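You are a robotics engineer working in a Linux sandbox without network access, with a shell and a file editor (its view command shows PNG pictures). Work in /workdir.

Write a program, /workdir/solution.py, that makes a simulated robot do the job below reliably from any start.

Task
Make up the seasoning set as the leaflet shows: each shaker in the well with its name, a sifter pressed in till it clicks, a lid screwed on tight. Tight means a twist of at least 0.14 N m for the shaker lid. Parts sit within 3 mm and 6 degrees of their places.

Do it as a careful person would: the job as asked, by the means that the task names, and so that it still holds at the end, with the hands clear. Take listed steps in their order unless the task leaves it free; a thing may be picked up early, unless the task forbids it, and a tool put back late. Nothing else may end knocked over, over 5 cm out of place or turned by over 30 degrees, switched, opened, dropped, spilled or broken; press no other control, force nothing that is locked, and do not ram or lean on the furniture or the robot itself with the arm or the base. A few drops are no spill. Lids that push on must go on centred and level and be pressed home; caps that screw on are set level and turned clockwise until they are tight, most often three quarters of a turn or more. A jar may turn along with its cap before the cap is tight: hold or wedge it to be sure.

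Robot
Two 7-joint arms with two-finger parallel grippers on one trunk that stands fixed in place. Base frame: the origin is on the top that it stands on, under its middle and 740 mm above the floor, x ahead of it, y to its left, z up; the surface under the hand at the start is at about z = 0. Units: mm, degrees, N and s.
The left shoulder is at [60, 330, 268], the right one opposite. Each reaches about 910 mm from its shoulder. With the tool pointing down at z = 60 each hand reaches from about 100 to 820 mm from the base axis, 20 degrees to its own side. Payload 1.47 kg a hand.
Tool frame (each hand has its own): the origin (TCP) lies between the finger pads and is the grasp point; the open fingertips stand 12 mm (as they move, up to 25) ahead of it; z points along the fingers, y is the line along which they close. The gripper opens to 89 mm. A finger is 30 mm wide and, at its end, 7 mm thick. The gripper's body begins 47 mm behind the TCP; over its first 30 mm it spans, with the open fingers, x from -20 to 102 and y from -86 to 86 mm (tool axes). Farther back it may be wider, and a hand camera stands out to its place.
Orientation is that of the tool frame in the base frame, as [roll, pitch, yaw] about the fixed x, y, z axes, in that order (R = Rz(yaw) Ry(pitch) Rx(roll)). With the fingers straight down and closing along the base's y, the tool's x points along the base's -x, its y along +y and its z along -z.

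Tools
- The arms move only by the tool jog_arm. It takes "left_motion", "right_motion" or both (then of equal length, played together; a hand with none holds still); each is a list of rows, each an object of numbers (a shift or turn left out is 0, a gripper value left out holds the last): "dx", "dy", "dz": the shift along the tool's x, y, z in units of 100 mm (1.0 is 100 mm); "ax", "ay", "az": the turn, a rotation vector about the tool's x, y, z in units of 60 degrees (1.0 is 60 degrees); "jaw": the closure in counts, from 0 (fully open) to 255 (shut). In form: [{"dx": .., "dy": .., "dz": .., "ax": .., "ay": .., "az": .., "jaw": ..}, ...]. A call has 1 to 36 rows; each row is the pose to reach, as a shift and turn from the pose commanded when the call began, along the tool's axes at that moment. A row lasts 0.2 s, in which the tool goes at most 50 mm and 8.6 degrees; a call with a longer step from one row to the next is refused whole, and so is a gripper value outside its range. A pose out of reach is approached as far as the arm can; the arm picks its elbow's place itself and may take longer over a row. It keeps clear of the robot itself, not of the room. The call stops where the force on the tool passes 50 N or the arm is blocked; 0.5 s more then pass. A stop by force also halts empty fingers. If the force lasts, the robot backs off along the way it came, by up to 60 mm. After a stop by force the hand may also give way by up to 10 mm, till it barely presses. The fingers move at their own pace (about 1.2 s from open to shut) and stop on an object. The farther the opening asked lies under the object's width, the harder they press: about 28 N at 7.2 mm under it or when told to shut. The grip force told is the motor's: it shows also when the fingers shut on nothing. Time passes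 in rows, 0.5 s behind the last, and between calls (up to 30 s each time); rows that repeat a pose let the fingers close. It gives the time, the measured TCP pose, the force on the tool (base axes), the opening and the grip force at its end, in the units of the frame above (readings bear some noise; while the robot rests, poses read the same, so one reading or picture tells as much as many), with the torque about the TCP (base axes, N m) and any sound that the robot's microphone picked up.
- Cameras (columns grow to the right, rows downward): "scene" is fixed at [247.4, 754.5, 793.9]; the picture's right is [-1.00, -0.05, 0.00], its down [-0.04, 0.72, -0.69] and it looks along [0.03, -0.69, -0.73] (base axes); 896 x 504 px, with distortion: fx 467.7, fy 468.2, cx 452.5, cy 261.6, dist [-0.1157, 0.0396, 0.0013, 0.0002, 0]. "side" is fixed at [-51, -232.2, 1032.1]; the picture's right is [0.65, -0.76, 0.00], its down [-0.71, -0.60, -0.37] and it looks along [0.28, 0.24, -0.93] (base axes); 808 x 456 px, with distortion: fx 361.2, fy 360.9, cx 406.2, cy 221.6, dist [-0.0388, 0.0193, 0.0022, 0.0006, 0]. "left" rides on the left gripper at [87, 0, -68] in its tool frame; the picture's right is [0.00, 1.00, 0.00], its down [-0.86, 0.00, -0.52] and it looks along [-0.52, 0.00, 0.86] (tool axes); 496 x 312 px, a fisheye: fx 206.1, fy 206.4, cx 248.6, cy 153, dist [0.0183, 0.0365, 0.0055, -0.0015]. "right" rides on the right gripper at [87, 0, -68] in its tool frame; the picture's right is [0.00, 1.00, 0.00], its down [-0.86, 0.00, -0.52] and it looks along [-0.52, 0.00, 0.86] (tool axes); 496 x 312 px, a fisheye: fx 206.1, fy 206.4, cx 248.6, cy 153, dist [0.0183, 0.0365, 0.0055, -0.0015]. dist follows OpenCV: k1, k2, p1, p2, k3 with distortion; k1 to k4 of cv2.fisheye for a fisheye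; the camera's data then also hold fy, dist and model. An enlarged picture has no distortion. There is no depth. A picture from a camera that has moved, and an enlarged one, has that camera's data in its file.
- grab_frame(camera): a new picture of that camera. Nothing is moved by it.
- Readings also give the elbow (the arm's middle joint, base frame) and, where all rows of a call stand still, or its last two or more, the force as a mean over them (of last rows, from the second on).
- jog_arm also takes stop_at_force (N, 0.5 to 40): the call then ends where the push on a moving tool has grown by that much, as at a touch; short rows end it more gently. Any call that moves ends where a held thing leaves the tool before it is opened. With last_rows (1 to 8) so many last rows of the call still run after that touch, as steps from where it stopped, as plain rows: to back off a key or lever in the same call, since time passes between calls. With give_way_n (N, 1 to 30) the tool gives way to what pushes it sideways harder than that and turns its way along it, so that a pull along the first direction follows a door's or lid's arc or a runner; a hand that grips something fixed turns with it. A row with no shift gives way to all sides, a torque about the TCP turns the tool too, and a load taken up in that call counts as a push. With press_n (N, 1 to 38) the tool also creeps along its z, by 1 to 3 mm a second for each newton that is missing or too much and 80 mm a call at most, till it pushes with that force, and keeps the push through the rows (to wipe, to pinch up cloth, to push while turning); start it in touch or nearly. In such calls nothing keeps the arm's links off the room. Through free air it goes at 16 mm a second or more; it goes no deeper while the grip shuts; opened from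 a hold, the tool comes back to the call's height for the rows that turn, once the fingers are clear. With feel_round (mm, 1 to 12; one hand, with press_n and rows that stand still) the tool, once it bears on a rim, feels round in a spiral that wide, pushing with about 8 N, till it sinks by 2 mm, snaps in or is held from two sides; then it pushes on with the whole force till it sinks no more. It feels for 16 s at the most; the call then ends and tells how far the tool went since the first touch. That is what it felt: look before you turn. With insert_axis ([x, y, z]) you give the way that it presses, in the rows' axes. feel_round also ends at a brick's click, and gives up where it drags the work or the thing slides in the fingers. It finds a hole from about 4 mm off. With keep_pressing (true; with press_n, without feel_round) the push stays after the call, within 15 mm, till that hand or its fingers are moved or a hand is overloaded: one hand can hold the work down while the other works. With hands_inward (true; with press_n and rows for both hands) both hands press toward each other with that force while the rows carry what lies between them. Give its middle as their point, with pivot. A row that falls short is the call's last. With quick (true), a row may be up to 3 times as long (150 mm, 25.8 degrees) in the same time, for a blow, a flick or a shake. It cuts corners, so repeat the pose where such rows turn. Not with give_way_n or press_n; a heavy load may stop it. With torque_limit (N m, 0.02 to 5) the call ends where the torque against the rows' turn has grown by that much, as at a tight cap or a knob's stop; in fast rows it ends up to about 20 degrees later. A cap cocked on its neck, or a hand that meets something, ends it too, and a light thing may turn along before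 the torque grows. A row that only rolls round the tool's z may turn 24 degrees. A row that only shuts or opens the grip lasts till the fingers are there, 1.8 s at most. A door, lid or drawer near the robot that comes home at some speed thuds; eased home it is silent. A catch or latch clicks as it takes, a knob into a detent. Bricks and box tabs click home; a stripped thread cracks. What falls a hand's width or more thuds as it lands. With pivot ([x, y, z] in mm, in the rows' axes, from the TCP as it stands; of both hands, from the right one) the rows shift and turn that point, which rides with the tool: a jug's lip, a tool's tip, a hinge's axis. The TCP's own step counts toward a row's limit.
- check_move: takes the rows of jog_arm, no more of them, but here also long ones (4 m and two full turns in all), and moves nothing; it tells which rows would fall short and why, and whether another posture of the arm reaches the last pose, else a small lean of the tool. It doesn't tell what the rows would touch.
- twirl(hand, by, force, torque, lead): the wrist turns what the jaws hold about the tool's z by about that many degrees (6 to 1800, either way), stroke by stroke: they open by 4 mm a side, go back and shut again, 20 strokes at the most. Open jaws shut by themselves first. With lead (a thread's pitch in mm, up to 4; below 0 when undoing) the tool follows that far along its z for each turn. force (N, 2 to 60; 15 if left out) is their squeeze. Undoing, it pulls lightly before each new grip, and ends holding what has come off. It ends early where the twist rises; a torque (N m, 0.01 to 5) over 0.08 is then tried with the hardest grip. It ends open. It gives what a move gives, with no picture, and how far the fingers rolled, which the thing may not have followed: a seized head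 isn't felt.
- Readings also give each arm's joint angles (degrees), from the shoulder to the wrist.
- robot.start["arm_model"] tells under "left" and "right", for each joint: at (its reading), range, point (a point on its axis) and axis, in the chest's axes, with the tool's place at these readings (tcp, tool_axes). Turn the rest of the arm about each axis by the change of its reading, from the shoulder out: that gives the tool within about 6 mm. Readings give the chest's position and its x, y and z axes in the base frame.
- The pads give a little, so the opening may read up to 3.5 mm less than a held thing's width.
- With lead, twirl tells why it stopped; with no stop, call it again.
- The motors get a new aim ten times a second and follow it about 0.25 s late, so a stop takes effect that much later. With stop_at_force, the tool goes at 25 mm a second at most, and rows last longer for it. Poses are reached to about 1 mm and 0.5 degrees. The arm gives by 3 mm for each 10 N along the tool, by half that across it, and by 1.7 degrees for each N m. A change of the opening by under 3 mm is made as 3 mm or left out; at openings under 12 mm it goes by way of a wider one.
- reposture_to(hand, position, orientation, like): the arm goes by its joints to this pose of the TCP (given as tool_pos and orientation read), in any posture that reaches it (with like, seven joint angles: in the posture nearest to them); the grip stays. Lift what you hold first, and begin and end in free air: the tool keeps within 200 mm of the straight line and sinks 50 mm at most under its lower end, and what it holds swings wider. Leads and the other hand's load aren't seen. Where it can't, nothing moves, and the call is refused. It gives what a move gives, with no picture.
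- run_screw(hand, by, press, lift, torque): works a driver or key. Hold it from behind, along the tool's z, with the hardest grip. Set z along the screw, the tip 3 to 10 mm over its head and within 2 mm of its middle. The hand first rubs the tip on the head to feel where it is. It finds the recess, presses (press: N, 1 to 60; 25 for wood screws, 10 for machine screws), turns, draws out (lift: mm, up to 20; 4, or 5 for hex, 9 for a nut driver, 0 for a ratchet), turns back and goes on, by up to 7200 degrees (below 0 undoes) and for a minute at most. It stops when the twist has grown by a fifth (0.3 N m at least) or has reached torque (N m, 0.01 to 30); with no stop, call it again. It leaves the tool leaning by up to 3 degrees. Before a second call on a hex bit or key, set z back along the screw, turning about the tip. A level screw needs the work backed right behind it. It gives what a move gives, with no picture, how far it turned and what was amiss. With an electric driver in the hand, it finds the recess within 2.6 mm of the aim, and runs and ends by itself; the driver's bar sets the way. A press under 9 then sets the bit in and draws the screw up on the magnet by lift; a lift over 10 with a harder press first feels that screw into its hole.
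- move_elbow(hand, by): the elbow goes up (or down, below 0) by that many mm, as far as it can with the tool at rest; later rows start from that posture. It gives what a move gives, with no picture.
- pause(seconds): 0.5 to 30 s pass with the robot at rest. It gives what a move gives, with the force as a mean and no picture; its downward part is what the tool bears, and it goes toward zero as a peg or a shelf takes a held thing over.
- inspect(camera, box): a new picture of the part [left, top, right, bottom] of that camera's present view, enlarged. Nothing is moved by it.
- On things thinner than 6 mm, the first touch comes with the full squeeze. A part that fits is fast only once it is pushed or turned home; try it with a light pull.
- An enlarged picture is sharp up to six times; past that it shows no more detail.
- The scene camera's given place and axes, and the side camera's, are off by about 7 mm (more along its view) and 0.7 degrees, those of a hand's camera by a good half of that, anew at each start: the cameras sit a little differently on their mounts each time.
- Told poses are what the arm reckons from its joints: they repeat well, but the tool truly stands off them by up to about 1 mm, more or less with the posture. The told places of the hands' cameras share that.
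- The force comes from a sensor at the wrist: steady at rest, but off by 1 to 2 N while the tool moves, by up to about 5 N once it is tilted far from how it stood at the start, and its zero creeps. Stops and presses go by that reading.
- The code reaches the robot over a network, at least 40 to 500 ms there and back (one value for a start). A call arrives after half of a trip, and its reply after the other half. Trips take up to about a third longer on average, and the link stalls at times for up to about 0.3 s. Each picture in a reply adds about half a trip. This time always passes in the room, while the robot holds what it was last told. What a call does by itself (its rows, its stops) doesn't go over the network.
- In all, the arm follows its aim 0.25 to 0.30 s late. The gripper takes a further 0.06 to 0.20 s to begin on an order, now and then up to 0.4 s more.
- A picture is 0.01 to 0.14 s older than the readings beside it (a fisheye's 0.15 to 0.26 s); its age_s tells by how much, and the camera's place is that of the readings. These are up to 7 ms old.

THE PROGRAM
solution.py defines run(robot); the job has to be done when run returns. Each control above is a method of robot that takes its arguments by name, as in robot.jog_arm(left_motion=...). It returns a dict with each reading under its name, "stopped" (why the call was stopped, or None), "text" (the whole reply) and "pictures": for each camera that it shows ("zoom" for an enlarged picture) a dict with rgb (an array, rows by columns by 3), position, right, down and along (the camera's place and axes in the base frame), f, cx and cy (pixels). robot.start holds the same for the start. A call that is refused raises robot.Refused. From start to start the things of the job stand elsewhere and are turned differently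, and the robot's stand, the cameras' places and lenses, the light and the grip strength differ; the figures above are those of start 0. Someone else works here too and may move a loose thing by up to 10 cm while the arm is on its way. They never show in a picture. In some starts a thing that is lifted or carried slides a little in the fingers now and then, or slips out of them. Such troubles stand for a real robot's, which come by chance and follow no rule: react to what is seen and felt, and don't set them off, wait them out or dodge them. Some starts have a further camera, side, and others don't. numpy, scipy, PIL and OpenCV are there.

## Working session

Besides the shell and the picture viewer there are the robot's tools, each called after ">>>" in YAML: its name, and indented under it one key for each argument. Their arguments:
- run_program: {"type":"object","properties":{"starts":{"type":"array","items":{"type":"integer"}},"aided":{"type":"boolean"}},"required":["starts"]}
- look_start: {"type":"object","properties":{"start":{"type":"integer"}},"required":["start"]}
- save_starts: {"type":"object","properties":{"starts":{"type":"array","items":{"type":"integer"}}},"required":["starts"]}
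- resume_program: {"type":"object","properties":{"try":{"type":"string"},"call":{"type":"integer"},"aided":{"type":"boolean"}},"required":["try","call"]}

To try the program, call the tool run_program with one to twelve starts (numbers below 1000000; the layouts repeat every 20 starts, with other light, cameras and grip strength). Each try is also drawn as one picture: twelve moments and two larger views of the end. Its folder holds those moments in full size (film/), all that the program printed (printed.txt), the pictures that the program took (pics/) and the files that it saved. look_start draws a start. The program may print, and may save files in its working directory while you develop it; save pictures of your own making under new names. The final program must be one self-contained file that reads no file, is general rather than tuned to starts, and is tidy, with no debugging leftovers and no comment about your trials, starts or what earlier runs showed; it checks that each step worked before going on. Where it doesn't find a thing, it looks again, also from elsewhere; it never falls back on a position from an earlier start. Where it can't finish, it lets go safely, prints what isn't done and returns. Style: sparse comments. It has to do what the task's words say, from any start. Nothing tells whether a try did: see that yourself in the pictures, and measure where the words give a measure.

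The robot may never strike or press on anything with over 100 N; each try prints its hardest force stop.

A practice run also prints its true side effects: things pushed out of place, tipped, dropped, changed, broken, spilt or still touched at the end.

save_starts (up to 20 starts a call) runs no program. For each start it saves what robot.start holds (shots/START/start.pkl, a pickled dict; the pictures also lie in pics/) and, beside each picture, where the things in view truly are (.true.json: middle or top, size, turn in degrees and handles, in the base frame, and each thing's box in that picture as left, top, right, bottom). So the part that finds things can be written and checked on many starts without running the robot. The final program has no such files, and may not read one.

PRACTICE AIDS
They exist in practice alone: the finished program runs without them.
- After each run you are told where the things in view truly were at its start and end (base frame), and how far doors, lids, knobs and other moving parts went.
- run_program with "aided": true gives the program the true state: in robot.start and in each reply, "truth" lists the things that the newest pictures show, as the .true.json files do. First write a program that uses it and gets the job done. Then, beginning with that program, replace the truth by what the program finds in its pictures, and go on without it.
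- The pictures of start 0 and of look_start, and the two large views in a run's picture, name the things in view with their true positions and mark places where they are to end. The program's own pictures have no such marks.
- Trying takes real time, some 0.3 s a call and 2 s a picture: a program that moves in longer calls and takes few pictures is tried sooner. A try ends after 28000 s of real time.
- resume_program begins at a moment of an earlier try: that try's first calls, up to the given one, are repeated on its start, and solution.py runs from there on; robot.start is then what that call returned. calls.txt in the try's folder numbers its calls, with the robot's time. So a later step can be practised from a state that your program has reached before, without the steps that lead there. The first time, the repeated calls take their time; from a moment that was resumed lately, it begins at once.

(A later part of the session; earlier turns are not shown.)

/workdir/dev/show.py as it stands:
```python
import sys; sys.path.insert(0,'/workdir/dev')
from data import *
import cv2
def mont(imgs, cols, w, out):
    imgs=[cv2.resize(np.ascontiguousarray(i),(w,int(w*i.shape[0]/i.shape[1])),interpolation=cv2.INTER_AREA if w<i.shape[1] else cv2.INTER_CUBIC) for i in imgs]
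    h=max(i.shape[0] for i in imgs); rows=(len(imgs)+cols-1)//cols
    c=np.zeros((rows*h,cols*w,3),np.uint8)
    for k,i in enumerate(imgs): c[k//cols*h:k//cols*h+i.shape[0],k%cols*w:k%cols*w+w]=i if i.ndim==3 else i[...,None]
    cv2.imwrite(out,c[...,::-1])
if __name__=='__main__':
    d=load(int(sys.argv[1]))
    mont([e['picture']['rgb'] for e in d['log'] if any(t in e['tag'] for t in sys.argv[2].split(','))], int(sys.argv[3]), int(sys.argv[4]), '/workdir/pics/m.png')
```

>>> run_program:
  starts: [3,0,13]
  aided: true

```text
start 3: the program ran to its end; ended at 1542 s after 1113 calls; force stops 0; side effects: none; picture: runs/013_start3/film.png
truly, at the start (base frame, mm): seasoning block middle [300.0, 103.0, 15.0], turned -84.0 degrees; garlic shaker middle [366.0, 472.0, 46.0], turned -106.0 degrees; paprika shaker middle [274.0, 426.0, 46.0], turned -98.0 degrees; basil shaker middle [347.0, 311.0, 46.0], turned 79.0 degrees; pepper shaker middle [255.0, 356.0, 46.0], turned 1.0 degrees; sifter middle [255.0, -143.0, 16.0], turned 90.0 degrees; sifter middle [254.0, -215.0, 16.0], turned 90.0 degrees; sifter middle [345.0, -126.0, 16.0], turned 1.0 degrees; sifter middle [366.0, -231.0, 16.0], turned -3.0 degrees; shaker lid middle [193.0, -274.0, 10.0], turned -157.0 degrees; shaker lid middle [326.0, -287.0, 20.0], turned 90.0 degrees; shaker lid middle [401.0, -169.0, 20.0], turned -166.0 degrees; shaker lid middle [408.0, -309.0, 20.0], turned 178.0 degrees; lid board middle [326.0, -215.0, 5.0], turned -90.0 degrees; seasoning set leaflet middle [568.0, 84.0, 133.0], turned -87.0 degrees; basil plant middle [625.0, -511.0, 125.0], turned -90.0 degrees
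truly, at the end (base frame, mm): seasoning block middle [300.0, 103.0, 15.0], turned -84.0 degrees; garlic shaker middle [301.0, 216.0, 46.0], turned -84.0 degrees; paprika shaker middle [308.0, 141.0, 46.0], turned 6.0 degrees; basil shaker middle [315.0, 66.0, 46.0], turned -84.0 degrees; pepper shaker middle [324.0, -8.0, 46.0], turned 96.0 degrees; sifter middle [315.0, 66.0, 81.0], turned 81.0 degrees; sifter middle [308.0, 141.0, 81.0], turned 64.0 degrees; sifter middle [301.0, 216.0, 81.0], turned -158.0 degrees; sifter middle [311.0, -9.0, 88.0], turned 51.0 degrees; shaker lid middle [170.0, 104.0, 10.0], turned 45.0 degrees; shaker lid middle [315.0, 66.0, 80.0], turned 103.0 degrees; shaker lid middle [301.0, 216.0, 80.0], turned 161.0 degrees; shaker lid middle [308.0, 141.0, 80.0], turned 53.0 degrees; lid board middle [326.0, -215.0, 5.0], turned -90.0 degrees; shaker board middle [320.0, 380.0, 5.0], turned -90.0 degrees; basil plant middle [625.0, -511.0, 125.0], turned -90.0 degrees

the place for the pepper lid was not where it had been
#931 t1298 cpu0.7 gauge_load: load [-0.9  1.2 18.7] lean [ 0.1 -0.2] | truth shaker lid d=[0.2 1.6 0.7] tilt 0 yaw 123.0
the place for the pepper lid was not where it had been
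#944 t1316 cpu0.8 gauge_load: load [-0.6  1.3 18.5] lean [ 0.1 -0.1] | truth shaker lid d=[-0.5  1.7  0.2] tilt 0 yaw 122.0
the place for the pepper lid was not where it had been
#960 t1341 cpu0.7 put_down: lid [170.4  90.2  10. ] tilt 0.0 yaw -29.3 s0.00 m0.00 slant 0
#966 t1348 cpu0.3 examine: right lid [169.   91.5  10.1] tilt 0.0 yaw 0.7 s0.94 m0.94 | truth shaker lid d=[-0.   1.5  0.1] tilt 0 yaw 51.0
#982 t1366 cpu0.0 take: right p [169.9  92.4  29.2] head -44 slant 0 w 41.6 load [ 0.   0.  19.1] lean [0. 0.]
#989 t1378 cpu0.7 gauge_load: load [ 0.6  1.1 19.1] lean [-0.3  0. ] | truth shaker lid d=[0.5 0.8 0.5] tilt 0 yaw -79.0
the place for the pepper lid was not where it had been
#1001 t1393 cpu0.5 gauge_load: load [ 0.7  1.1 19.2] lean [-0.5  0.1] | truth shaker lid d=[0.1 1.1 0.2] tilt 0 yaw -79.0
the place for the pepper lid was not where it had been
#1013 t1408 cpu0.7 gauge_load: load [ 1.1  1.2 18.9] lean [-0.3 -0. ] | truth shaker lid d=[-0.4  0.7  0. ] tilt 0 yaw -79.0
the place for the pepper lid was not where it had been
#1025 t1421 cpu0.6 gauge_load: load [ 0.8  1.2 19.1] lean [-0.4 -0. ] | truth shaker lid d=[0.1 0.9 0.5] tilt 0 yaw -79.0
the place for the pepper lid was not where it had been
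#1040 t1443 cpu0.6 put_down: lid [170.1  30.8  10. ] tilt 0.0 yaw 135.6 s0.00 m0.00 slant 0
#1047 t1452 cpu0.3 examine: right lid [168.9  32.8  10. ] tilt 0.0 yaw 1.3 s0.94 m0.94 | truth shaker lid d=[-0.1  0.8  0. ] tilt 0 yaw -168.0
#1062 t1470 cpu0.0 take: right p [168.2  33.8  28.9] head 1 slant 0 w 41.2 load [ 0.6  0.  18.9] lean [0. 0.]
#1068 t1480 cpu0.7 gauge_load: load [-0.1  1.3 18.7] lean [-0.2  0.1] | truth shaker lid d=[0.1 1.5 0.6] tilt 0 yaw 17.0
the place for the pepper lid was not where it had been
#1081 t1498 cpu0.6 gauge_load: load [-0.3  1.4 18.8] lean [-0.1  0.1] | truth shaker lid d=[-0.3  1.5  0.8] tilt 0 yaw 17.0
the place for the pepper lid was not where it had been
#1093 t1512 cpu0.7 gauge_load: load [ 0.2  1.5 18.8] lean [-0.2 -0. ] | truth shaker lid d=[-0.1  1.2  0.3] tilt 0 yaw 20.0
the place for the pepper lid was not where it had been
#1108 t1535 cpu0.6 put_down: lid [170.1 105.6  10. ] tilt 0.0 yaw -149.3 s0.00 m0.00 slant 0
not done: the pepper lid
calls 1113 pictures 203 real 884 cpu 92

start 0: the program ran to its end; ended at 929 s after 685 calls; force stops 0; side effects: none; picture: runs/013_start0/film.png
truly, at the start (base frame, mm): seasoning block middle [307.0, 78.0, 15.0], turned -95.0 degrees; garlic shaker middle [321.0, 443.0, 46.0], turned -81.0 degrees; paprika shaker middle [258.0, 425.0, 46.0], turned 78.0 degrees; basil shaker middle [447.0, 426.0, 21.0], turned 38.0 degrees; pepper shaker middle [262.0, 288.0, 46.0], turned 1.0 degrees; sifter middle [253.0, -143.0, 16.0], turned 90.0 degrees; sifter middle [126.0, -240.0, 6.0], turned 17.0 degrees; sifter middle [353.0, -119.0, 16.0], turned 60.0 degrees; sifter middle [313.0, -207.0, 16.0], turned 110.0 degrees; shaker lid middle [220.0, -321.0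, 16.0], turned -10.0 degrees; shaker lid middle [298.0, -274.0, 20.0], turned 167.0 degrees; shaker lid middle [428.0, -275.0, 20.0], turned 159.0 degrees; shaker lid middle [424.0, -142.0, 20.0], turned -61.0 degrees; seasoning set leaflet middle [562.0, 199.0, 133.0], turned -90.0 degrees; lid board middle [325.0, -215.0, 5.0], turned -90.0 degrees; shaker board middle [310.0, 374.0, 5.0], turned -87.0 degrees
truly, at the end (base frame, mm): seasoning block middle [307.0, 78.0, 15.0], turned -95.0 degrees; garlic shaker middle [366.0, 329.0, 46.0], turned 30.0 degrees; paprika shaker middle [258.0, 425.0, 46.0], turned 78.0 degrees; basil shaker middle [447.0, 426.0, 21.0], turned 38.0 degrees; pepper shaker middle [262.0, 288.0, 46.0], turned 1.0 degrees; sifter middle [253.0, -143.0, 16.0], turned 90.0 degrees; sifter middle [126.0, -240.0, 6.0], turned 17.0 degrees; sifter middle [353.0, -119.0, 16.0], turned 60.0 degrees; sifter middle [313.0, -207.0, 16.0], turned 110.0 degrees; shaker lid middle [220.0, -321.0, 16.0], turned -10.0 degrees; shaker lid middle [298.0, -274.0, 20.0], turned 167.0 degrees; shaker lid middle [428.0, -275.0, 20.0], turned 159.0 degrees; shaker lid middle [424.0, -142.0, 20.0], turned -61.0 degrees; lid board middle [325.0, -215.0, 5.0], turned -90.0 degrees; shaker board middle [310.0, 374.0, 5.0], turned -87.0 degrees; basil plant middle [625.0, -511.0, 125.0], turned -90.0 degrees
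6] tilt 0 yaw 175.0
#584 t793 cpu0.0 gauge_seat: garlic [330.  192.1  44.9] head -6
   felt down to [330.  191.7  63.5] short of goal [ 0.1 -0.4 21.6] F [-1.0, -2.1, -1.0]  | truth garlic shaker d=[ 1.   0.7 -0.5] tilt 1 yaw 175.0
the garlic did not go in
#594 t806 cpu0.4 gauge_load: load [-0.7 -1.  21.2] lean [0.5 0.1] | truth garlic shaker d=[ 1.3  0.9 -0.3] tilt 1 yaw 174.0
#595 t806 cpu0.0 gauge_seat: garlic [330.2 191.9  44.8] head -6
   felt down to [329.9 191.6  63.7] short of goal [-0.4 -0.3 21.9] F [-0.1, -0.6, -1.2]  | truth garlic shaker d=[ 0.9  1.6 -0.3] tilt 1 yaw 175.0
the garlic did not go in
#607 t820 cpu0.3 gauge_load: load [-0.8 -0.8 21.3] lean [0.5 0.1] | truth garlic shaker d=[ 0.7  0.8 -0.4] tilt 1 yaw 173.0
#608 t820 cpu0.1 gauge_seat: garlic [330.1 191.7  44.6] head -7
   felt down to [329.6 191.2  63.7] short of goal [-0.4 -0.4 22.1] F [-1.1, -2.2, -0.7]  | truth garlic shaker d=[ 0.6  0.2 -0.3] tilt 1 yaw 175.0
the garlic did not go in
#623 t838 cpu0.4 gauge_load: load [-1.1 -1.1 21.2] lean [0.6 0.1] | truth garlic shaker d=[ 0.9  1.5 -0.9] tilt 1 yaw 174.0
#624 t838 cpu0.1 gauge_seat: garlic [329.9 191.7  44.9] head -7
   felt down to [329.9 191.4  63.6] short of goal [-0.2 -0.2 21.8] F [0.0, -0.8, -1.1]  | truth garlic shaker d=[-0.1  1.4 -0.4] tilt 1 yaw 175.0
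the garlic did not go in
#637 t860 cpu0.3 put_down: garlic [365.2 330.1  46. ] tilt 0.0 yaw -28.7 s0.00 m0.00 slant 1
#643 t868 cpu0.4 examine: left garlic [366.5 330.9  45.2] tilt 0.0 yaw 61.5 s0.22 m0.78 | truth garlic shaker d=[-0.5  1.9 -0.8] tilt 0 yaw -120.0
#659 t891 cpu0.0 take: left p [367.1 330.7  67. ] head -119 slant 0 w 42.1 load [ 0.3  0.  21.9] lean [0. 0.]
#664 t898 cpu0.4 gauge_load: load [ 2.5 -1.1 21.4] lean [0.5 0.4] | truth garlic shaker d=[ 0.4  1.1 -0.3] tilt 1 yaw -5.0
#665 t898 cpu0.1 gauge_seat: garlic [330.  191.9  44.7] head -6
   felt down to [330.  191.9  63.5] short of goal [-0.   0.  21.8] F [-0.4, -1.3, -0.5]  | truth garlic shaker d=[ 1.   0.9 -0.5] tilt 1 yaw -5.0
the garlic did not go in
#682 t924 cpu0.3 put_down: garlic [365.5 329.9  46. ] tilt 0.0 yaw -148.9 s0.00 m0.00 slant 1
not done: the garlic shaker
not done: the garlic sifter
not done: the garlic lid
not done: the paprika shaker
not done: the paprika sifter
not done: the paprika lid
not done: the basil shaker
not done: the basil sifter
not done: the basil lid
not done: the pepper shaker
not done: the pepper sifter
not done: the pepper lid
calls 685 pictures 110 real 513 cpu 53

start 13: the program ran to its end; ended at 3122 s after 2256 calls; force stops 0; side effects: none; picture: runs/013_start13/film.png
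truly, at the start (base frame, mm): seasoning block middle [259.0, 155.0, 15.0], turned -93.0 degrees; garlic shaker middle [417.0, 511.0, 21.0], turned 93.0 degrees; paprika shaker middle [203.0, 575.0, 21.0], turned 0.0 degrees; basil shaker middle [299.0, 354.0, 46.0], turned 113.0 degrees; pepper shaker middle [259.0, 464.0, 46.0], turned -101.0 degrees; sifter middle [80.0, 10.0, 6.0], turned -82.0 degrees; sifter middle [203.0, -165.0, 16.0], turned 90.0 degrees; sifter middle [292.0, -78.0, 16.0], turned -77.0 degrees; sifter middle [285.0, -142.0, 16.0], turned -134.0 degrees; shaker lid middle [169.0, -241.0, 20.0], turned -156.0 degrees; shaker lid middle [271.0, -254.0, 20.0], turned 161.0 degrees; shaker lid middle [378.0, -80.0, 20.0], turned 80.0 degrees; shaker lid middle [362.0, -214.0, 20.0], turned 100.0 degrees; seasoning set leaflet middle [513.0, 228.0, 133.0], turned -83.0 degrees; lid board middle [275.0, -165.0, 5.0], turned -90.0 degrees; basil plant middle [575.0, -461.0, 125.0], turned -90.0 degrees
truly, at the end (base frame, mm): seasoning block middle [259.0, 155.0, 15.0], turned -93.0 degrees; garlic shaker middle [278.0, 267.0, 46.0], turned 87.0 degrees; paprika shaker middle [273.0, 192.0, 46.0], turned -3.0 degrees; basil shaker middle [269.0, 117.0, 46.0], turned -93.0 degrees; pepper shaker middle [265.0, 42.0, 46.0], turned -93.0 degrees; sifter middle [265.0, 42.0, 81.0], turned -18.0 degrees; sifter middle [269.0, 117.0, 81.0], turned -94.0 degrees; sifter middle [348.0, 289.0, 9.0], turned -116.0 degrees; sifter middle [273.0, 192.0, 81.0], turned -121.0 degrees; shaker lid middle [169.0, -241.0, 20.0], turned -156.0 degrees; shaker lid middle [273.0, 192.0, 80.0], turned 140.0 degrees; shaker lid middle [348.0, 288.0, 10.0],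 turned 57.0 degrees; shaker lid middle [418.0, 73.0, 21.0], turned -78.0 degrees; basil plant middle [575.0, -461.0, 125.0], turned -90.0 degrees; shaker board middle [270.0, 430.0, 5.0], turned -90.0 degrees; lid board middle [275.0, -165.0, 5.0], turned -90.0 degrees
l reposture_to reposture_to was refused: it found no way there; nothing moved
   !! fetch/go/travel reposture_to reposture_to was refused: it found no way there; nothing moved
   !! fetch/go/travel reposture_to reposture_to was refused: it found no way there; nothing moved
   !! fetch/go/travel reposture_to reposture_to was refused: it found no way there; nothing moved
   !! fetch/go/travel reposture_to reposture_to was refused: it found no way there; nothing moved
   !! fetch/go/travel reposture_to reposture_to was refused: it found no way there; nothing moved
   !! fetch/go/travel reposture_to reposture_to was refused: it found no way there; nothing moved
   !! fetch/go/travel reposture_to reposture_to was refused: it found no way there; nothing moved
   !! fetch/go/travel reposture_to reposture_to was refused: it found no way there; nothing moved
   !! fetch/go/travel reposture_to reposture_to was refused: it found no way there; nothing moved
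reposture_to was refused: it found no way there; nothing moved
#2223 t3084 cpu0.5 examine: right lid [ 169.5 -242.    19.8] tilt 0.0 yaw -1.0 s0.90 m0.90 | truth shaker lid d=[ 0.5 -1.  -0.2] tilt 0 yaw -156.0
   !! fetch/go/travel reposture_to reposture_to was refused: it found no way there; nothing moved
   !! fetch/go/travel reposture_to reposture_to was refused: it found no way there; nothing moved
   !! fetch/go/travel reposture_to reposture_to was refused: it found no way there; nothing moved
   !! fetch/go/travel reposture_to reposture_to was refused: it found no way there; nothing moved
   !! fetch/go/travel reposture_to reposture_to was refused: it found no way there; nothing moved
   !! fetch/go/travel reposture_to reposture_to was refused: it found no way there; nothing moved
   !! fetch/go/travel reposture_to reposture_to was refused: it found no way there; nothing moved
   !! fetch/go/travel reposture_to reposture_to was refused: it found no way there; nothing moved
   !! fetch/go/travel reposture_to reposture_to was refused: it found no way there; nothing moved
   !! fetch/go/travel reposture_to reposture_to was refused: it found no way there; nothing moved
   !! fetch/go/travel reposture_to reposture_to was refused: it found no way there; nothing moved
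   !! fetch/go/travel reposture_to reposture_to was refused: it found no way there; nothing moved
reposture_to was refused: it found no way there; nothing moved
not done: the basil lid
not done: the pepper lid
calls 2256 pictures 232 real 1541 cpu 232
```

```bash
cd /workdir; grep -v "was refused" runs/013_start3/printed.txt | cut -c1-230 | head -150
```

```text
#103 t116 cpu16.9 survey: {'garlic': 0, 'paprika': 1, 'basil': 2, 'pepper': 3} [-3.1 -2.   1.9  0.2  0.2 -0.1] [ 0.2 -0.9  0.9  0.1 -0.1  0.2]
  block [299.5 104.2  15. ] tilt 0.0 yaw -84.2 s0.00 m0.88
  leaflet [540.7  82.  132.3] tilt 27.0 yaw -86.6 s0.78 m0.41
  shaker board [318.7 379.7   5. ] tilt 0.0 yaw 0.0 s1.69 m0.56
  lid board [ 326.1 -213.8    5. ] tilt 0.0 yaw -0.3 s1.74 m0.64
  shaker [273.1 425.7  46.6] tilt 0.5 yaw -7.2 s1.09 m0.00
  shaker [253.9 355.7  46.6] tilt 0.2 yaw 1.9 s0.75 m0.00
  shaker [345.9 310.7  46.4] tilt 0.2 yaw -11.1 s0.66 m0.00
  shaker [364.7 471.8  46.4] tilt 0.2 yaw -16.4 s0.57 m0.00
  lid [ 192.4 -272.2    9.7] tilt 1.5 yaw 0.1 s0.86 m0.86
  sifter [ 253.9 -213.5   15.6] tilt 0.5 yaw 29.9 s0.85 m0.85
  sifter [ 254.4 -141.4   15.5] tilt 1.1 yaw 29.8 s0.81 m0.81
  sifter [ 344.6 -123.9   15.5] tilt 0.3 yaw 0.9 s0.76 m0.76
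  sifter [ 366.1 -229.2   15.4] tilt 0.9 yaw 57.5 s0.76 m0.76
  lid [ 408.  -307.9   19.5] tilt 3.4 yaw 0.4 s0.75 m0.75
  lid [ 326.1 -286.    19.9] tilt 2.9 yaw 1.0 s0.73 m0.73
  lid [ 400.1 -166.8   19.4] tilt 1.6 yaw -0.1 s0.72 m0.72
#112 t138 cpu0.4 examine: right basil [346.8 312.6  45.6] tilt 0.0 yaw 78.8 s0.35 m0.92 | truth basil shaker d=[-0.2  1.6 -0.4] tilt 0 yaw 79.0
#129 t161 cpu0.0 take: right p [345.9 313.4  68.1] head -11 slant 0 w 42.1 load [ 0.6  0.  22.3] lean [0. 0.]
#134 t169 cpu0.3 gauge_load: load [ 1.3  1.2 21.8] lean [-0.2 -0. ] | truth basil shaker d=[-0.9  1.2  0.6] tilt 0 yaw -84.0
#135 t169 cpu0.0 gauge_seat: basil [315.2  67.5  46. ] head -174
   felt down to [315.4  67.2  46.6] short of goal [ 0.3 -0.2  3.6] F [-0.4, -0.2, 0.5]  | truth basil shaker d=[-0.6  1.2  0.6] tilt 0 yaw -84.0
#151 t192 cpu0.4 examine: left garlic [365.1 471.5  45.8] tilt 0.0 yaw 74.1 s0.31 m0.84 | truth garlic shaker d=[-0.9 -0.5 -0.2] tilt 0 yaw -106.0
#162 t210 cpu0.0 take: left p [364.9 471.6  67.6] head 164 slant 0 w 42.1 load [-0.2  0.  21.7] lean [0. 0.]
#169 t221 cpu0.4 gauge_load: load [-0.1 -0.2 21.7] lean [-0.  0.] | truth garlic shaker d=[-0.7 -0.6 -0.1] tilt 0 yaw -84.0
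#170 t221 cpu0.1 gauge_seat: garlic [299.5 215.4  45.5] head -174
   felt down to [299.8 215.1  45.9] short of goal [ 0.2 -0.4  3.4] F [0.0, 0.0, 0.3]  | truth garlic shaker d=[-1.2  0.1 -0.1] tilt 0 yaw -84.0
#190 t246 cpu0.4 examine: left paprika [273.  425.5  45.8] tilt 0.0 yaw -7.9 s0.35 m0.90 | truth paprika shaker d=[-1.  -0.5 -0.2] tilt 0 yaw -98.0
#200 t261 cpu0.0 take: left p [273.4 425.7  67. ] head -98 slant 0 w 42.1 load [ 0.4  0.  21.2] lean [0. 0.]
#208 t272 cpu0.4 gauge_load: load [-1.1  0.8 20.6] lean [-0.1  0.1] | truth paprika shaker d=[-0.  -1.   0.8] tilt 0 yaw 6.0
#209 t272 cpu0.1 gauge_seat: paprika [307.6 140.6  46.1] head 6
   felt down to [307.8 140.9  46.4] short of goal [0.2 0.3 3.3] F [-0.4, 0.8, 0.3]  | truth paprika shaker d=[-0.2 -1.1  0.4] tilt 0 yaw 6.0
#229 t296 cpu0.4 examine: left pepper [254.  355.5  45.8] tilt 0.0 yaw 1.3 s0.29 m0.93 | truth pepper shaker d=[-1.  -0.5 -0.2] tilt 0 yaw 1.0
#240 t311 cpu0.0 take: left p [254.3 355.5  71.6] head -179 slant 0 w 42.1 load [ 0.4 -0.  25.7] lean [0. 0.]
   !! fetch/glide jog_arm the pepper has slipped out of the left hand
the pepper has slipped out of the left hand
#249 t322 cpu0.6 seek: shaker [253.  355.8  91.4]
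  lid [ 400.1 -166.8   19.4] tilt 1.6 yaw -0.1 s0.72 m0.72
  shaker [253.4 360.3  46.3] tilt 0.2 yaw 0.1 s0.26 m0.00
#255 t329 cpu0.4 examine: left pepper [253.4 360.1  45.8] tilt 0.0 yaw 1.3 s0.22 m0.89 | truth pepper shaker d=[-0.6 -0.9 -0.2] tilt 0 yaw 1.0
#266 t344 cpu0.0 take: left p [253.3 360.   67.8] head -89 slant 0 w 42.1 load [-0.3 -0.  22. ] lean [0. 0.]
#274 t354 cpu0.4 gauge_load: load [-1.2  1.  21.1] lean [0.  0.2] | truth pepper shaker d=[-0.8 -0.6  0.9] tilt 0 yaw 96.0
#275 t354 cpu0.1 gauge_seat: pepper [323.   -8.8  46. ] head 6
   felt down to [323.2  -8.7  47.2] short of goal [0.2 0.1 4.3] F [0.0, 0.1, 0.1]  | truth pepper shaker d=[-0.8 -0.7  1.2] tilt 0 yaw 95.0
#293 t377 cpu0.2 examine: left sifter [ 344.2 -126.1   15.9] tilt 0.0 yaw 1.1 s0.89 m0.89 | truth sifter d=[-0.8 -0.1 -0.1] tilt 0 yaw 1.0
#301 t389 cpu0.0 take: left p [ 344.3 -126.1   39.9] head -14 slant 0 w 32.4 load [-0.2  0.  23.8] lean [0. 0.]
#309 t401 cpu0.3 gauge_load: load [ 0.9 -0.4 24. ] lean [-0.1  0.3] | truth sifter d=[-1.  -0.6  0.2] tilt 0 yaw -159.0
#310 t401 cpu0.2 gauge_seat: garlic [299.  214.7  82.4] head -174
   felt down to [299.9 214.3  86.1] short of goal [ 1.  -0.2  6.7] F [-0.5, 0.4, 0.3]  | truth sifter d=[-1.1 -0.7  0.1] tilt 0 yaw -159.0
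   #328 press_sifter jog_arm [300.6 214.8 110. ] w 0.0  ['heard: snap']
#342 t441 cpu1.0 examine: left sifter [ 253.9 -215.6   15.9] tilt 0.0 yaw 29.7 s0.93 m0.93 | truth sifter d=[-0.1 -0.6 -0.1] tilt 0 yaw 90.0
#357 t458 cpu0.0 take: left p [ 254.  -215.7   40.7] head 30 slant 0 w 33.6 load [ 0.  -0.  24.6] lean [0. 0.]
#363 t464 cpu0.3 gauge_load: load [-0.   0.6 24.4] lean [0.4 0.3] | truth sifter d=[-0.4 -0.9  0.3] tilt 0 yaw 66.0
#364 t464 cpu0.2 gauge_seat: paprika [308.6 141.3  82.1] head 6
   felt down to [308.8 141.1  86.5] short of goal [ 0.3 -0.2  7.4] F [-0.8, 0.1, 0.9]  | truth sifter d=[-1.2 -0.9  0.5] tilt 0 yaw 66.0
   #384 press_sifter jog_arm [310.2 140.1 110.3] w 0.0  ['heard: snap']
#395 t500 cpu0.3 examine: left sifter [ 254.2 -143.7   16.2] tilt 0.0 yaw 29.7 s0.90 m0.90 | truth sifter d=[-0.8 -0.7  0.2] tilt 0 yaw 90.0
#412 t522 cpu0.0 take: left p [ 253.9 -143.9   40.3] head -165 slant 0 w 32.4 load [-0.3  0.  23.9] lean [0. 0.]
#419 t529 cpu0.4 gauge_load: load [-0.8 -0.  24.2] lean [-0.2  0.5] | truth sifter d=[-0.6 -0.4  0.2] tilt 0 yaw 81.0
#420 t529 cpu0.1 gauge_seat: basil [314.5  65.6  82.2] head -174
   felt down to [315.3  65.2  86.5] short of goal [ 0.8 -0.4  7.3] F [-0.3, 0.4, 1.1]  | truth sifter d=[-0.7  0.2  0.5] tilt 0 yaw 81.0
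   #432 press_sifter jog_arm [315.8  64.8 109.9] w 0.0  ['heard: snap']
#447 t563 cpu0.3 examine: right sifter [ 366.2 -229.    16.4] tilt 0.0 yaw 57.4 s0.99 m0.98 | truth sifter d=[0.2 2.  0.4] tilt 0 yaw -3.0
#454 t573 cpu0.0 take: right p [ 366.  -228.9   40.8] head 42 slant 0 w 32.4 load [-0.1  0.  24.2] lean [0. 0.]
#459 t579 cpu0.2 gauge_load: load [-1.3 -1.8 24.3] lean [0.1 0.2] | truth sifter d=[-0.3  1.7  0.2] tilt 0 yaw -54.0
the place for the pepper sifter was not where it had been
#471 t592 cpu0.3 gauge_load: load [-1.7  1.1 24.6] lean [0.  0.1] | truth sifter d=[0.1 1.4 0.1] tilt 0 yaw 141.0
#472 t592 cpu0.2 gauge_seat: pepper [322.8  -7.   82.2] head -174
   felt down to [323.   -6.9  86.5] short of goal [0.1 0.1 7.3] F [-0.5, 0.7, -0.2]  | truth sifter d=[-0.   1.1  0.5] tilt 0 yaw 141.0
the pepper sifter did not click
#508 t635 cpu0.2 examine: right lid [ 400.4 -167.3   20.2] tilt 0.0 yaw 9.3 s0.87 m0.92 | truth shaker lid d=[-0.6  1.7  0.2] tilt 0 yaw -166.0
#523 t651 cpu0.0 take: right p [ 399.7 -167.7   38.3] head 39 slant 0 w 41.6 load [ 0.8  0.  18.2] lean [0. 0.]
#530 t659 cpu0.5 gauge_load: load [-0.6  1.3 17.6] lean [-0.1 -0.3] | truth shaker lid d=[-0.2  1.2  0.5] tilt 0 yaw -19.0
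#531 t659 cpu0.2 gauge_seat: garlic [301.  216.3  81.2] head -174
   felt down to [301.1 216.8  86.6] short of goal [0.1 0.5 8.4] F [-0.8, 0.5, 0.2]  | truth shaker lid d=[0.1 1.8 0.6] tilt 0 yaw -19.0
   #544 screw_lid twirl [300.1 215.   98.3] w 61.6 the twist at the wrist rose to the torque asked for ['fingers rolled: 532.0', 'strokes: 5']
#555 t728 cpu0.3 examine: right lid [ 407.6 -307.3   20. ] tilt 0.0 yaw 9.7 s0.85 m0.96 | truth shaker lid d=[-0.4  1.7 -0. ] tilt 0 yaw 178.0
#571 t747 cpu0.0 take: right p [ 407.8 -306.7   38.3] head 130 slant 0 w 40.7 load [-0.4 -0.  18.4] lean [0. 0.]
#578 t756 cpu0.7 gauge_load: load [-2.7  1.1 18.1] lean [-0.  -0.1] | truth shaker lid d=[0.3 1.  0.2] tilt 0 yaw -126.0
#579 t756 cpu0.1 gauge_seat: paprika [308.5 142.6  81.7] head -174
   felt down to [308.3 142.6  86. ] short of goal [-0.1  0.1  7.4] F [-0.5, 0.2, 0.5]  | truth shaker lid d=[0.3 0.6 0. ] tilt 0 yaw -127.0
   #584 screw_lid twirl [308.  140.4  98.1] w 60.7 the twist at the wrist rose to the torque asked for ['fingers rolled: 548.0', 'strokes: 5']
#594 t818 cpu0.3 examine: right lid [ 325.6 -285.9   20. ] tilt 0.0 yaw 8.3 s0.86 m0.94 | truth shaker lid d=[-0.4  1.1  0. ] tilt 0 yaw 90.0
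#602 t828 cpu0.0 take: right p [ 325.6 -285.6   38.8] head -7 slant 0 w 41.6 load [-0.2  0.  18.6] lean [0. 0.]
#608 t836 cpu0.5 gauge_load: load [ 1.1  1.2 15.6] lean [0.1 3.5] | truth shaker lid d=[-1.   1.7  3. ] tilt 0 yaw -77.0
#609 t836 cpu0.2 gauge_seat: basil [316.   67.3  81.9] head -175
   felt down to [315.9  67.2  89.7] short of goal [ 0.  -0.2 10.9] F [-0.5, 0.5, -0.9]  | truth shaker lid d=[-1.1  1.2  3.7] tilt 1 yaw -77.0
   #616 screw_lid twirl [318.3  67.6 101.6] w 62.1 the twist at the wrist rose to the torque asked for ['fingers rolled: 554.0', 'strokes: 5']
#627 t896 cpu0.4 examine: right lid [ 193.  -272.3   10.2] tilt 0.0 yaw 0.4 s0.99 m0.99 | truth shaker lid d=[-0.   1.7  0.2] tilt 0 yaw -157.0
#645 t918 cpu0.0 take: right p [ 195.1 -271.8   32.6] head 15 slant 30 w 41.6 load [ 9.5 -0.  20.4] lean [  0. -30.]
#653 t930 cpu0.5 put_down: lid [ 335. -210.   20.] tilt 0.0 yaw 15.0 s0.00 m0.00 slant 30
#660 t938 cpu0.3 examine: right lid [ 334.3 -208.9   20.1] tilt 0.0 yaw 8.4 s0.88 m0.94 | truth shaker lid d=[-0.7  1.1  0.1] tilt 0 yaw -142.0
#668 t950 cpu0.0 take: right p [ 334.8 -208.8   38.9] head 83 slant 0 w 40.5 load [-0.2 -0.  18.7] lean [0. 0.]
#673 t956 cpu0.9 gauge_load: load [-1.7  1.2 18.5] lean [-0. -0.] | truth shaker lid d=[-0.1  1.1  0.4] tilt 0 yaw -39.0
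the place for the pepper lid was not where it had been
#686 t974 cpu0.7 gauge_load: load [-1.6  1.2 18.5] lean [-0.1 -0. ] | truth shaker lid d=[-0.1  1.5  0.3] tilt 0 yaw -40.0
the place for the pepper lid was not where it had been
#698 t988 cpu0.5 gauge_load: load [-2.3  1.1 18.7] lean [-0.3  0. ] | truth shaker lid d=[0.7 1.7 0.7] tilt 0 yaw -41.0
the place for the pepper lid was not where it had been
#710 t1004 cpu0.9 gauge_load: load [-1.7  1.5 18.6] lean [-0. -0.] | truth shaker lid d=[0.2 1.2 0.3] tilt 0 yaw -41.0
the place for the pepper lid was not where it had been
#726 t1029 cpu0.6 put_down: lid [170.1  60.3  10. ] tilt 0.0 yaw -103.2 s0.00 m0.00 slant 0
#733 t1038 cpu0.3 examine: right lid [171.   63.4  10.1] tilt 0.0 yaw 0.1 s0.94 m0.94 | truth shaker lid d=[0.  1.4 0.1] tilt 0 yaw 105.0
#749 t1058 cpu0.0 take: right p [171.1  63.6  29.9] head 121 slant 0 w 40.5 load [-0.2 -0.  19.7] lean [0. 0.]
#755 t1065 cpu0.6 gauge_load: load [-2.   1.1 19.4] lean [-0.2  0.2] | truth shaker lid d=[-0.3  1.1  0.6] tilt 0 yaw 171.0
the place for the pepper lid was not where it had been
#768 t1083 cpu0.6 gauge_load: load [-1.8  1.3 19.5] lean [-0.4  0.2] | truth shaker lid d=[-0.2  1.2 -0.2] tilt 0 yaw 170.0
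the place for the pepper lid was not where it had been
#781 t1101 cpu0.4 gauge_load: load [-1.8  1.3 19.4] lean [-0.3  0.2] | truth shaker lid d=[-0.2  1.8  0.8] tilt 0 yaw 171.0
the place for the pepper lid was not where it had been
#793 t1115 cpu0.7 gauge_load: load [-1.6  1.1 19.5] lean [-0.3  0.1] | truth shaker lid d=[0.  1.1 0.8] tilt 0 yaw 171.0
the place for the pepper lid was not where it had been
#808 t1138 cpu0.5 put_down: lid [170.2 105.2  10. ] tilt 0.0 yaw 89.1 s0.00 m0.00 slant 1
#816 t1148 cpu0.4 examine: right lid [170.2 105.5  10. ] tilt 0.0 yaw -2.9 s0.92 m0.92 | truth shaker lid d=[-0.8  1.5 -0. ] tilt 0 yaw -165.0
#826 t1164 cpu0.0 take: right p [170.2 105.8  29.1] head 162 slant 0 w 42.1 load [-0. -0. 19.] lean [0. 0.]
#832 t1170 cpu0.5 gauge_load: load [-1.   1.2 18.8] lean [-0.1 -0.1] | truth shaker lid d=[-0.1  1.   1. ] tilt 0 yaw -141.0
the place for the pepper lid was not where it had been
#844 t1183 cpu0.4 gauge_load: load [-0.5  1.1 19. ] lean [-0.1 -0.1] | truth shaker lid d=[0.2 1.1 0.5] tilt 0 yaw -142.0
the place for the pepper lid was not where it had been
#857 t1200 cpu0.4 gauge_load: load [-0.6  1.3 18.7] lean [-0.1 -0.1] | truth shaker lid d=[0.1 1.4 1. ] tilt 0 yaw -143.0
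the place for the pepper lid was not where it had been
#870 t1218 cpu0.7 gauge_load: load [-0.6  1.2 18.7] lean [-0.2 -0. ] | truth shaker lid d=[-0.4  0.7 -0.1] tilt 0 yaw -141.0
the place for the pepper lid was not where it had been
#885 t1240 cpu0.6 put_down: lid [169.5  74.   10. ] tilt 0.0 yaw -102.2 s0.00 m0.00 slant 0
#891 t1246 cpu0.3 examine: right lid [169.   77.5   9.8] tilt 0.0 yaw 9.2 s0.94 m0.95 | truth shaker lid d=[-0.   1.5 -0.2] tilt 0 yaw 96.0
#901 t1263 cpu0.0 take: right p [168.7  76.8  29. ] head 159 slant 0 w 42.1 load [-0.1  0.  19. ] lean [0. 0.]
#907 t1269 cpu0.7 gauge_load: load [-0.6  1.  18.8] lean [ 0.1 -0. ] | truth shaker lid d=[0.2 1.  0.5] tilt 0 yaw 122.0
the place for the pepper lid was not where it had been
#919 t1285 cpu0.7 gauge_load: load [-0.9  1.  18.4] lean [ 0.1 -0.1] | truth shaker lid d=[0.1 1.4 0.2] tilt 0 yaw 122.0
the place for the pepper lid was not where it had been
#931 t1298 cpu0.7 gauge_load: load [-0.9  1.2 18.7] lean [ 0.1 -0.2] | truth shaker lid d=[0.2 1.6 0.7] tilt 0 yaw 123.0
the place for the pepper lid was not where it had been
#944 t1316 cpu0.8 gauge_load: load [-0.6  1.3 18.5] lean [ 0.1 -0.1] | truth shaker lid d=[-0.5  1.7  0.2] tilt 0 yaw 122.0
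the place for the pepper lid was not where it had been
#960 t1341 cpu0.7 put_down: lid [170.4  90.2  10. ] tilt 0.0 yaw -29.3 s0.00 m0.00 slant 0
#966 t1348 cpu0.3 examine: right lid [169.   91.5  10.1] tilt 0.0 yaw 0.7 s0.94 m0.94 | truth shaker lid d=[-0.   1.5  0.1] tilt 0 yaw 51.0
#982 t1366 cpu0.0 take: right p [169.9  92.4  29.2] head -44 slant 0 w 41.6 load [ 0.   0.  19.1] lean [0. 0.]
#989 t1378 cpu0.7 gauge_load: load [ 0.6  1.1 19.1] lean [-0.3  0. ] | truth shaker lid d=[0.5 0.8 0.5] tilt 0 yaw -79.0
the place for the pepper lid was not where it had been
#1001 t1393 cpu0.5 gauge_load: load [ 0.7  1.1 19.2] lean [-0.5  0.1] | truth shaker lid d=[0.1 1.1 0.2] tilt 0 yaw -79.0
the place for the pepper lid was not where it had been
#1013 t1408 cpu0.7 gauge_load: load [ 1.1  1.2 18.9] lean [-0.3 -0. ] | truth shaker lid d=[-0.4  0.7  0. ] tilt 0 yaw -79.0
the place for the pepper lid was not where it had been
#1025 t1421 cpu0.6 gauge_load: load [ 0.8  1.2 19.1] lean [-0.4 -0. ] | truth shaker lid d=[0.1 0.9 0.5] tilt 0 yaw -79.0
the place for the pepper lid was not where it had been
#1040 t1443 cpu0.6 put_down: lid [170.1  30.8  10. ] tilt 0.0 yaw 135.6 s0.00 m0.00 slant 0
#1047 t1452 cpu0.3 examine: right lid [168.9  32.8  10. ] tilt 0.0 yaw 1.3 s0.94 m0.94 | truth shaker lid d=[-0.1  0.8  0. ] tilt 0 yaw -168.0
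#1062 t1470 cpu0.0 take: right p [168.2  33.8  28.9] head 1 slant 0 w 41.2 load [ 0.6  0.  18.9] lean [0. 0.]
#1068 t1480 cpu0.7 gauge_load: load [-0.1  1.3 18.7] lean [-0.2  0.1] | truth shaker lid d=[0.1 1.5 0.6] tilt 0 yaw 17.0
the place for the pepper lid was not where it had been
```

```bash
cd /workdir; cut -c1-230 runs/013_start0/printed.txt | head -70; cat dev/lg.py dev/lib.py
```

```text
#97 t127 cpu15.2 survey: {'garlic': 0, 'paprika': 1, 'basil': 2, 'pepper': 3} [-4.7 -0.4 -0.   0.5 -0.3  1.3] [-2.9 -1.   3.9 -0.1  0.1 -0.4]
  block [307.9  76.5  15. ] tilt 0.0 yaw -95.6 s0.00 m0.90
  leaflet [538.2 205.7 132.3] tilt 27.0 yaw -89.6 s0.77 m0.41
  shaker board [309.9 378.5   5. ] tilt 0.0 yaw 4.7 s1.58 m0.33
  lid board [ 325.3 -216.7    5. ] tilt 0.0 yaw -0.4 s1.44 m0.72
  shaker [257.6 427.5  47.3] tilt 0.7 yaw -10.6 s0.81 m0.00
  shaker [319.9 446.8  47.8] tilt 0.4 yaw 10.5 s0.60 m0.00
  shaker [263.4 291.3  46.9] tilt 1.4 yaw -0.4 s0.44 m0.00
  shaker [443.7 433.   22.7] tilt 91.8 yaw 148.1 s0.34 m0.00
  sifter [ 253.7 -144.2   15.9] tilt 1.2 yaw 29.9 s0.87 m0.87
  sifter [ 313.3 -208.8   15.8] tilt 1.5 yaw 49.4 s0.83 m0.83
  sifter [ 354.  -120.8   16. ] tilt 0.3 yaw -1.0 s0.83 m0.83
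  lid [ 219.2 -322.1   15.5] tilt 18.3 yaw -120.1 s0.79 m0.79
  lid [ 424.5 -144.4   20.1] tilt 2.4 yaw 5.6 s0.65 m0.65
  sifter [ 125.9 -240.5    5.8] tilt 1.3 yaw 17.2 s0.63 m0.63
  lid [ 428.1 -277.9   19.8] tilt 2.6 yaw -0.3 s0.59 m0.59
  lid [ 297.8 -275.2   19.9] tilt 2.0 yaw -3.5 s0.59 m0.59
a shaker's label is not readable
#117 t167 cpu0.4 examine: left garlic [320.7 444.6  45.2] tilt 0.0 yaw 10.7 s0.28 m0.84 | truth garlic shaker d=[-0.3  1.6 -0.8] tilt 0 yaw -81.0
#124 t179 cpu0.0 take: left p [320.9 444.8  66.8] head 11 slant 0 w 42.1 load [-0.2  0.  21.7] lean [0. 0.]
#132 t189 cpu0.4 gauge_load: load [-0.6 -0.8 21.5] lean [0.7 0.4] | truth garlic shaker d=[ 0.8  0.9 -0.7] tilt 0 yaw -95.0
#133 t189 cpu0.1 gauge_seat: garlic [329.8 191.8  44.7] head -6
   felt down to [330.  191.4  64.3] short of goal [ 0.2 -0.5 22.6] F [-0.2, -0.3, -1.5]  | truth garlic shaker d=[-0.   0.4 -0.7] tilt 1 yaw -95.0
the garlic did not go in
#140 t199 cpu0.4 gauge_load: load [-0.4 -1.  21.2] lean [0.6 0.4] | truth garlic shaker d=[ 0.6  1.1 -0.2] tilt 1 yaw -97.0
#141 t199 cpu0.1 gauge_seat: garlic [329.9 191.7  44.8] head -7
   felt down to [330.  191.7  64.4] short of goal [ 0.  -0.1 22.7] F [-0.2, -0.3, -1.6]  | truth garlic shaker d=[ 1.   0.7 -0.6] tilt 1 yaw -96.0
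the garlic did not go in
#148 t208 cpu0.4 gauge_load: load [-0.2 -1.  21.3] lean [0.7 0.3] | truth garlic shaker d=[ 0.5  1.1 -0.3] tilt 1 yaw -96.0
#149 t208 cpu0.1 gauge_seat: garlic [329.8 191.9  44.6] head -7
   felt down to [329.7 192.   64.4] short of goal [-0.2 -0.  22.7] F [0.4, -0.7, -0.5]  | truth garlic shaker d=[ 0.7  1.  -0.6] tilt 0 yaw -95.0
the garlic did not go in
#156 t218 cpu0.4 gauge_load: load [-0.4 -1.2 21.1] lean [0.6 0.3] | truth garlic shaker d=[ 1.   1.9 -0. ] tilt 1 yaw -97.0
#157 t218 cpu0.1 gauge_seat: garlic [330.  192.   44.7] head -7
   felt down to [330.4 192.1  64.6] short of goal [ 0.3  0.2 22.9] F [0.6, -1.4, -0.2]  | truth garlic shaker d=[ 0.4  1.1 -0.4] tilt 1 yaw -95.0
the garlic did not go in
#176 t247 cpu0.3 put_down: garlic [365.7 330.2  46. ] tilt 0.0 yaw -118.5 s0.00 m0.00 slant 0
#182 t257 cpu0.4 examine: left garlic [364.9 333.3  45.3] tilt 0.0 yaw 61.7 s0.30 m0.78 | truth garlic shaker d=[-0.1  2.3 -0.7] tilt 0 yaw 151.0
#191 t273 cpu0.0 take: left p [365.  332.8  66.9] head -119 slant 0 w 42.1 load [ 0.4  0.  21.8] lean [0. 0.]
#196 t281 cpu0.4 gauge_load: load [ 2.5 -1.4 21.2] lean [0.3 0.1] | truth garlic shaker d=[ 0.3  1.2 -0.7] tilt 1 yaw -95.0
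#197 t281 cpu0.1 gauge_seat: garlic [330.  191.9  44.8] head -6
   felt down to [329.7 191.8  63.4] short of goal [-0.2 -0.1 21.7] F [-0.3, -1.0, 0.2]  | truth garlic shaker d=[ 0.7  1.8 -0.6] tilt 1 yaw -95.0
the garlic did not go in
#205 t292 cpu0.4 gauge_load: load [ 2.5 -1.1 20.8] lean [0.2 0. ] | truth garlic shaker d=[0.9 1.6 0.1] tilt 1 yaw -96.0
#206 t292 cpu0.1 gauge_seat: garlic [330.1 191.8  44.9] head -7
   felt down to [330.1 191.7  64.3] short of goal [-0.  -0.1 22.4] F [0.2, -0.6, -1.6]  | truth garlic shaker d=[1.1 1.7 0.3] tilt 1 yaw -95.0
the garlic did not go in
#221 t310 cpu0.3 gauge_load: load [ 2.2 -1.1 21.5] lean [ 0.1 -0.1] | truth garlic shaker d=[ 1.1  1.3 -0.6] tilt 1 yaw -97.0
#222 t310 cpu0.1 gauge_seat: garlic [329.9 192.   44.5] head -7
   felt down to [330.3 190.8  62.7] short of goal [ 0.3 -1.1 21.2] F [0.2, -1.4, -0.5]  | truth garlic shaker d=[ 0.3  0.8 -0.3] tilt 1 yaw -95.0
the garlic did not go in
#236 t326 cpu0.4 gauge_load: load [ 2.3 -0.8 21.6] lean [ 0.1 -0. ] | truth garlic shaker d=[ 1.3  1.  -1. ] tilt 1 yaw -97.0
#237 t326 cpu0.1 gauge_seat: garlic [329.9 191.7  44.6] head -7
   felt down to [330.3 190.9  63.4] short of goal [ 0.4 -0.7 21.8] F [0.1, -1.4, -1.0]  | truth garlic shaker d=[ 0.3  0.9 -0.6] tilt 1 yaw -96.0
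the garlic did not go in
#248 t345 cpu0.3 put_down: garlic [365.9 329.8  46. ] tilt 0.0 yaw -148.3 s0.00 m0.00 slant 0
#254 t354 cpu0.4 examine: left garlic [365.7 331.   45.3] tilt 0.0 yaw 31.9 s0.24 m0.76 | truth garlic shaker d=[-0.3  2.  -0.7] tilt 0 yaw -59.0
#263 t370 cpu0.0 take: left p [365.8 330.2  66.5] head 122 slant 0 w 42.1 load [ 0.  -0.  21.2] lean [0. 0.]
#270 t379 cpu0.4 gauge_load: load [-0.3 -1.4 20.9] lean [0.6 0.1] | truth garlic shaker d=[ 0.5  1.5 -0.8] tilt 0 yaw 175.0
#271 t379 cpu0.1 gauge_seat: garlic [329.9 192.1  44.7] head -5
   felt down to [330.2 191.6  63.7] short of goal [ 0.3 -0.6 22. ] F [0.0, -0.6, -1.8]  | truth garlic shaker d=[ 0.2  1.6 -0.3] tilt 0 yaw 175.0
the garlic did not go in
#283 t394 cpu0.4 gauge_load: load [-0.3 -1.  20.9] lean [ 0.5 -0. ] | truth garlic shaker d=[ 1.1  1.1 -0.1] tilt 1 yaw 174.0
#284 t394 cpu0.0 gauge_seat: garlic [329.9 191.8  44.9] head -7
   felt down to [330.4 191.1  63.2] short of goal [ 0.5 -0.6 21.3] F [0.4, -2.1, -0.9]  | truth garlic shaker d=[ 0.4  1.1 -0.8] tilt 1 yaw 175.0
the garlic did not go in
#299 t411 cpu0.3 gauge_load: load [-0.2 -1.1 20.9] lean [ 0.6 -0. ] | truth garlic shaker d=[ 1.1  1.2 -1. ] tilt 1 yaw 173.0
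#300 t411 cpu0.1 gauge_seat: garlic [330.1 191.9  44.5] head -7
   felt down to [329.8 191.1  62.1] short of goal [-0.3 -0.8 20.6] F [-0.1, -1.3, -1.9]  | truth garlic shaker d=[ 0.8  1.1 -0.9] tilt 1 yaw 175.0
the garlic did not go in
from lib import *
def getlog(run):
    r=glob.glob('/workdir/runs/%s*'%run)[0]
    d=pickle.load(open(r+'/log.pkl','rb'))
    for k,e in enumerate(d['log']): e['k']=k+1
    final={s:[e['mount'] for e in d['log'] if e['side']==s][-1] for s in ('left','right')}
    for e in d['log']:
        if e['picture'] is not None:
            a=FakeArm(e['side']); a.mount=final[e['side']]; e['view']=lambda e=e,a=a: View(e['picture'],a,e['width'])
    return d['log']
def held_of(e):
    k,p,R=e['load']; return Thing(k,e['p']+e['R']@p,e['R']@R)
def true_near(e,kind,p):
    c=[t for t in (e['truth'] or []) if t['name'].endswith({'lid':'shaker lid'}.get(kind,kind))]
    return min(c,key=lambda t:np.linalg.norm(t['centre']-p)) if c else None
def label(img,s):
    cv2.putText(img,s,(5,22),0,0.7,(255,255,0),2); return img
import sys, glob, time; sys.path.insert(0,'/workdir/dev')
from show import *
for f in sorted(glob.glob('/workdir/dev/p[0-5]_*.py')): exec(compile(open(f).read(), f, 'exec'))
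np.set_printoptions(precision=2, suppress=True, linewidth=170)
class FakeArm:
    def __init__(s, side): s.side=side; s.mount=np.zeros(6); s.wood=np.zeros(3)
def views_of(d):
    arms={s:FakeArm(s) for s in ('left','right')}
    out=[]
    for e in d['log']:
        v=View(e['picture'],arms[e['side']],e['width']); v.tag=e['tag']; v.side=e['side']; out.append(v)
    return arms,out
def truth_of(d,name): 
    seen=[t for t in d['truth'] if t['name']==name]
    if not seen:
        for e in d['log']:
            seen=[t for t in (e['truth'] or []) if t['name']==name]
            if seen: break
    return seen
def rectify(view, thing, origin, u, v, ur, vr, res):
    U,V=np.meshgrid(np.arange(ur[0],ur[1],res)+res/2,np.arange(vr[0],vr[1],res)+res/2)
    P=thing.place(np.array(origin,float)+U[...,None]*np.array(u,float)+V[...,None]*np.array(v,float))
    return sample(view.colours,view.project(P),0.7)
CAL=pickle.load(open('/workdir/dev/cal.pkl','rb'))
def calibrated(i):
    d=load(i); arms,V=views_of(d)
    for s in arms: arms[s].mount=CAL[i,s][0].copy()
    return d,arms,V
def draw(view, things, borders=None, col=(0,255,255), img=None):
    img=(np.clip(view.picture['rgb']*(150/np.percentile(view.picture['rgb'],95)),0,255).astype(np.uint8) if img is None else img).copy()
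    for t in things:
        b=BORDERS[t.kind] if borders is None else borders
        P=t.place(b['at']); ok=(unit(view.position-P)*(b['face']@t.R.T)).sum(1)>0.15
        for u,ex in zip(view.project(P[ok]),b['exact'][ok]):
            if np.abs(u).max()<2000: cv2.circle(img,tuple((u*16).round().astype(int).tolist()),28,col if ex else (255,0,255),-1,cv2.LINE_AA,4)
    return img
```

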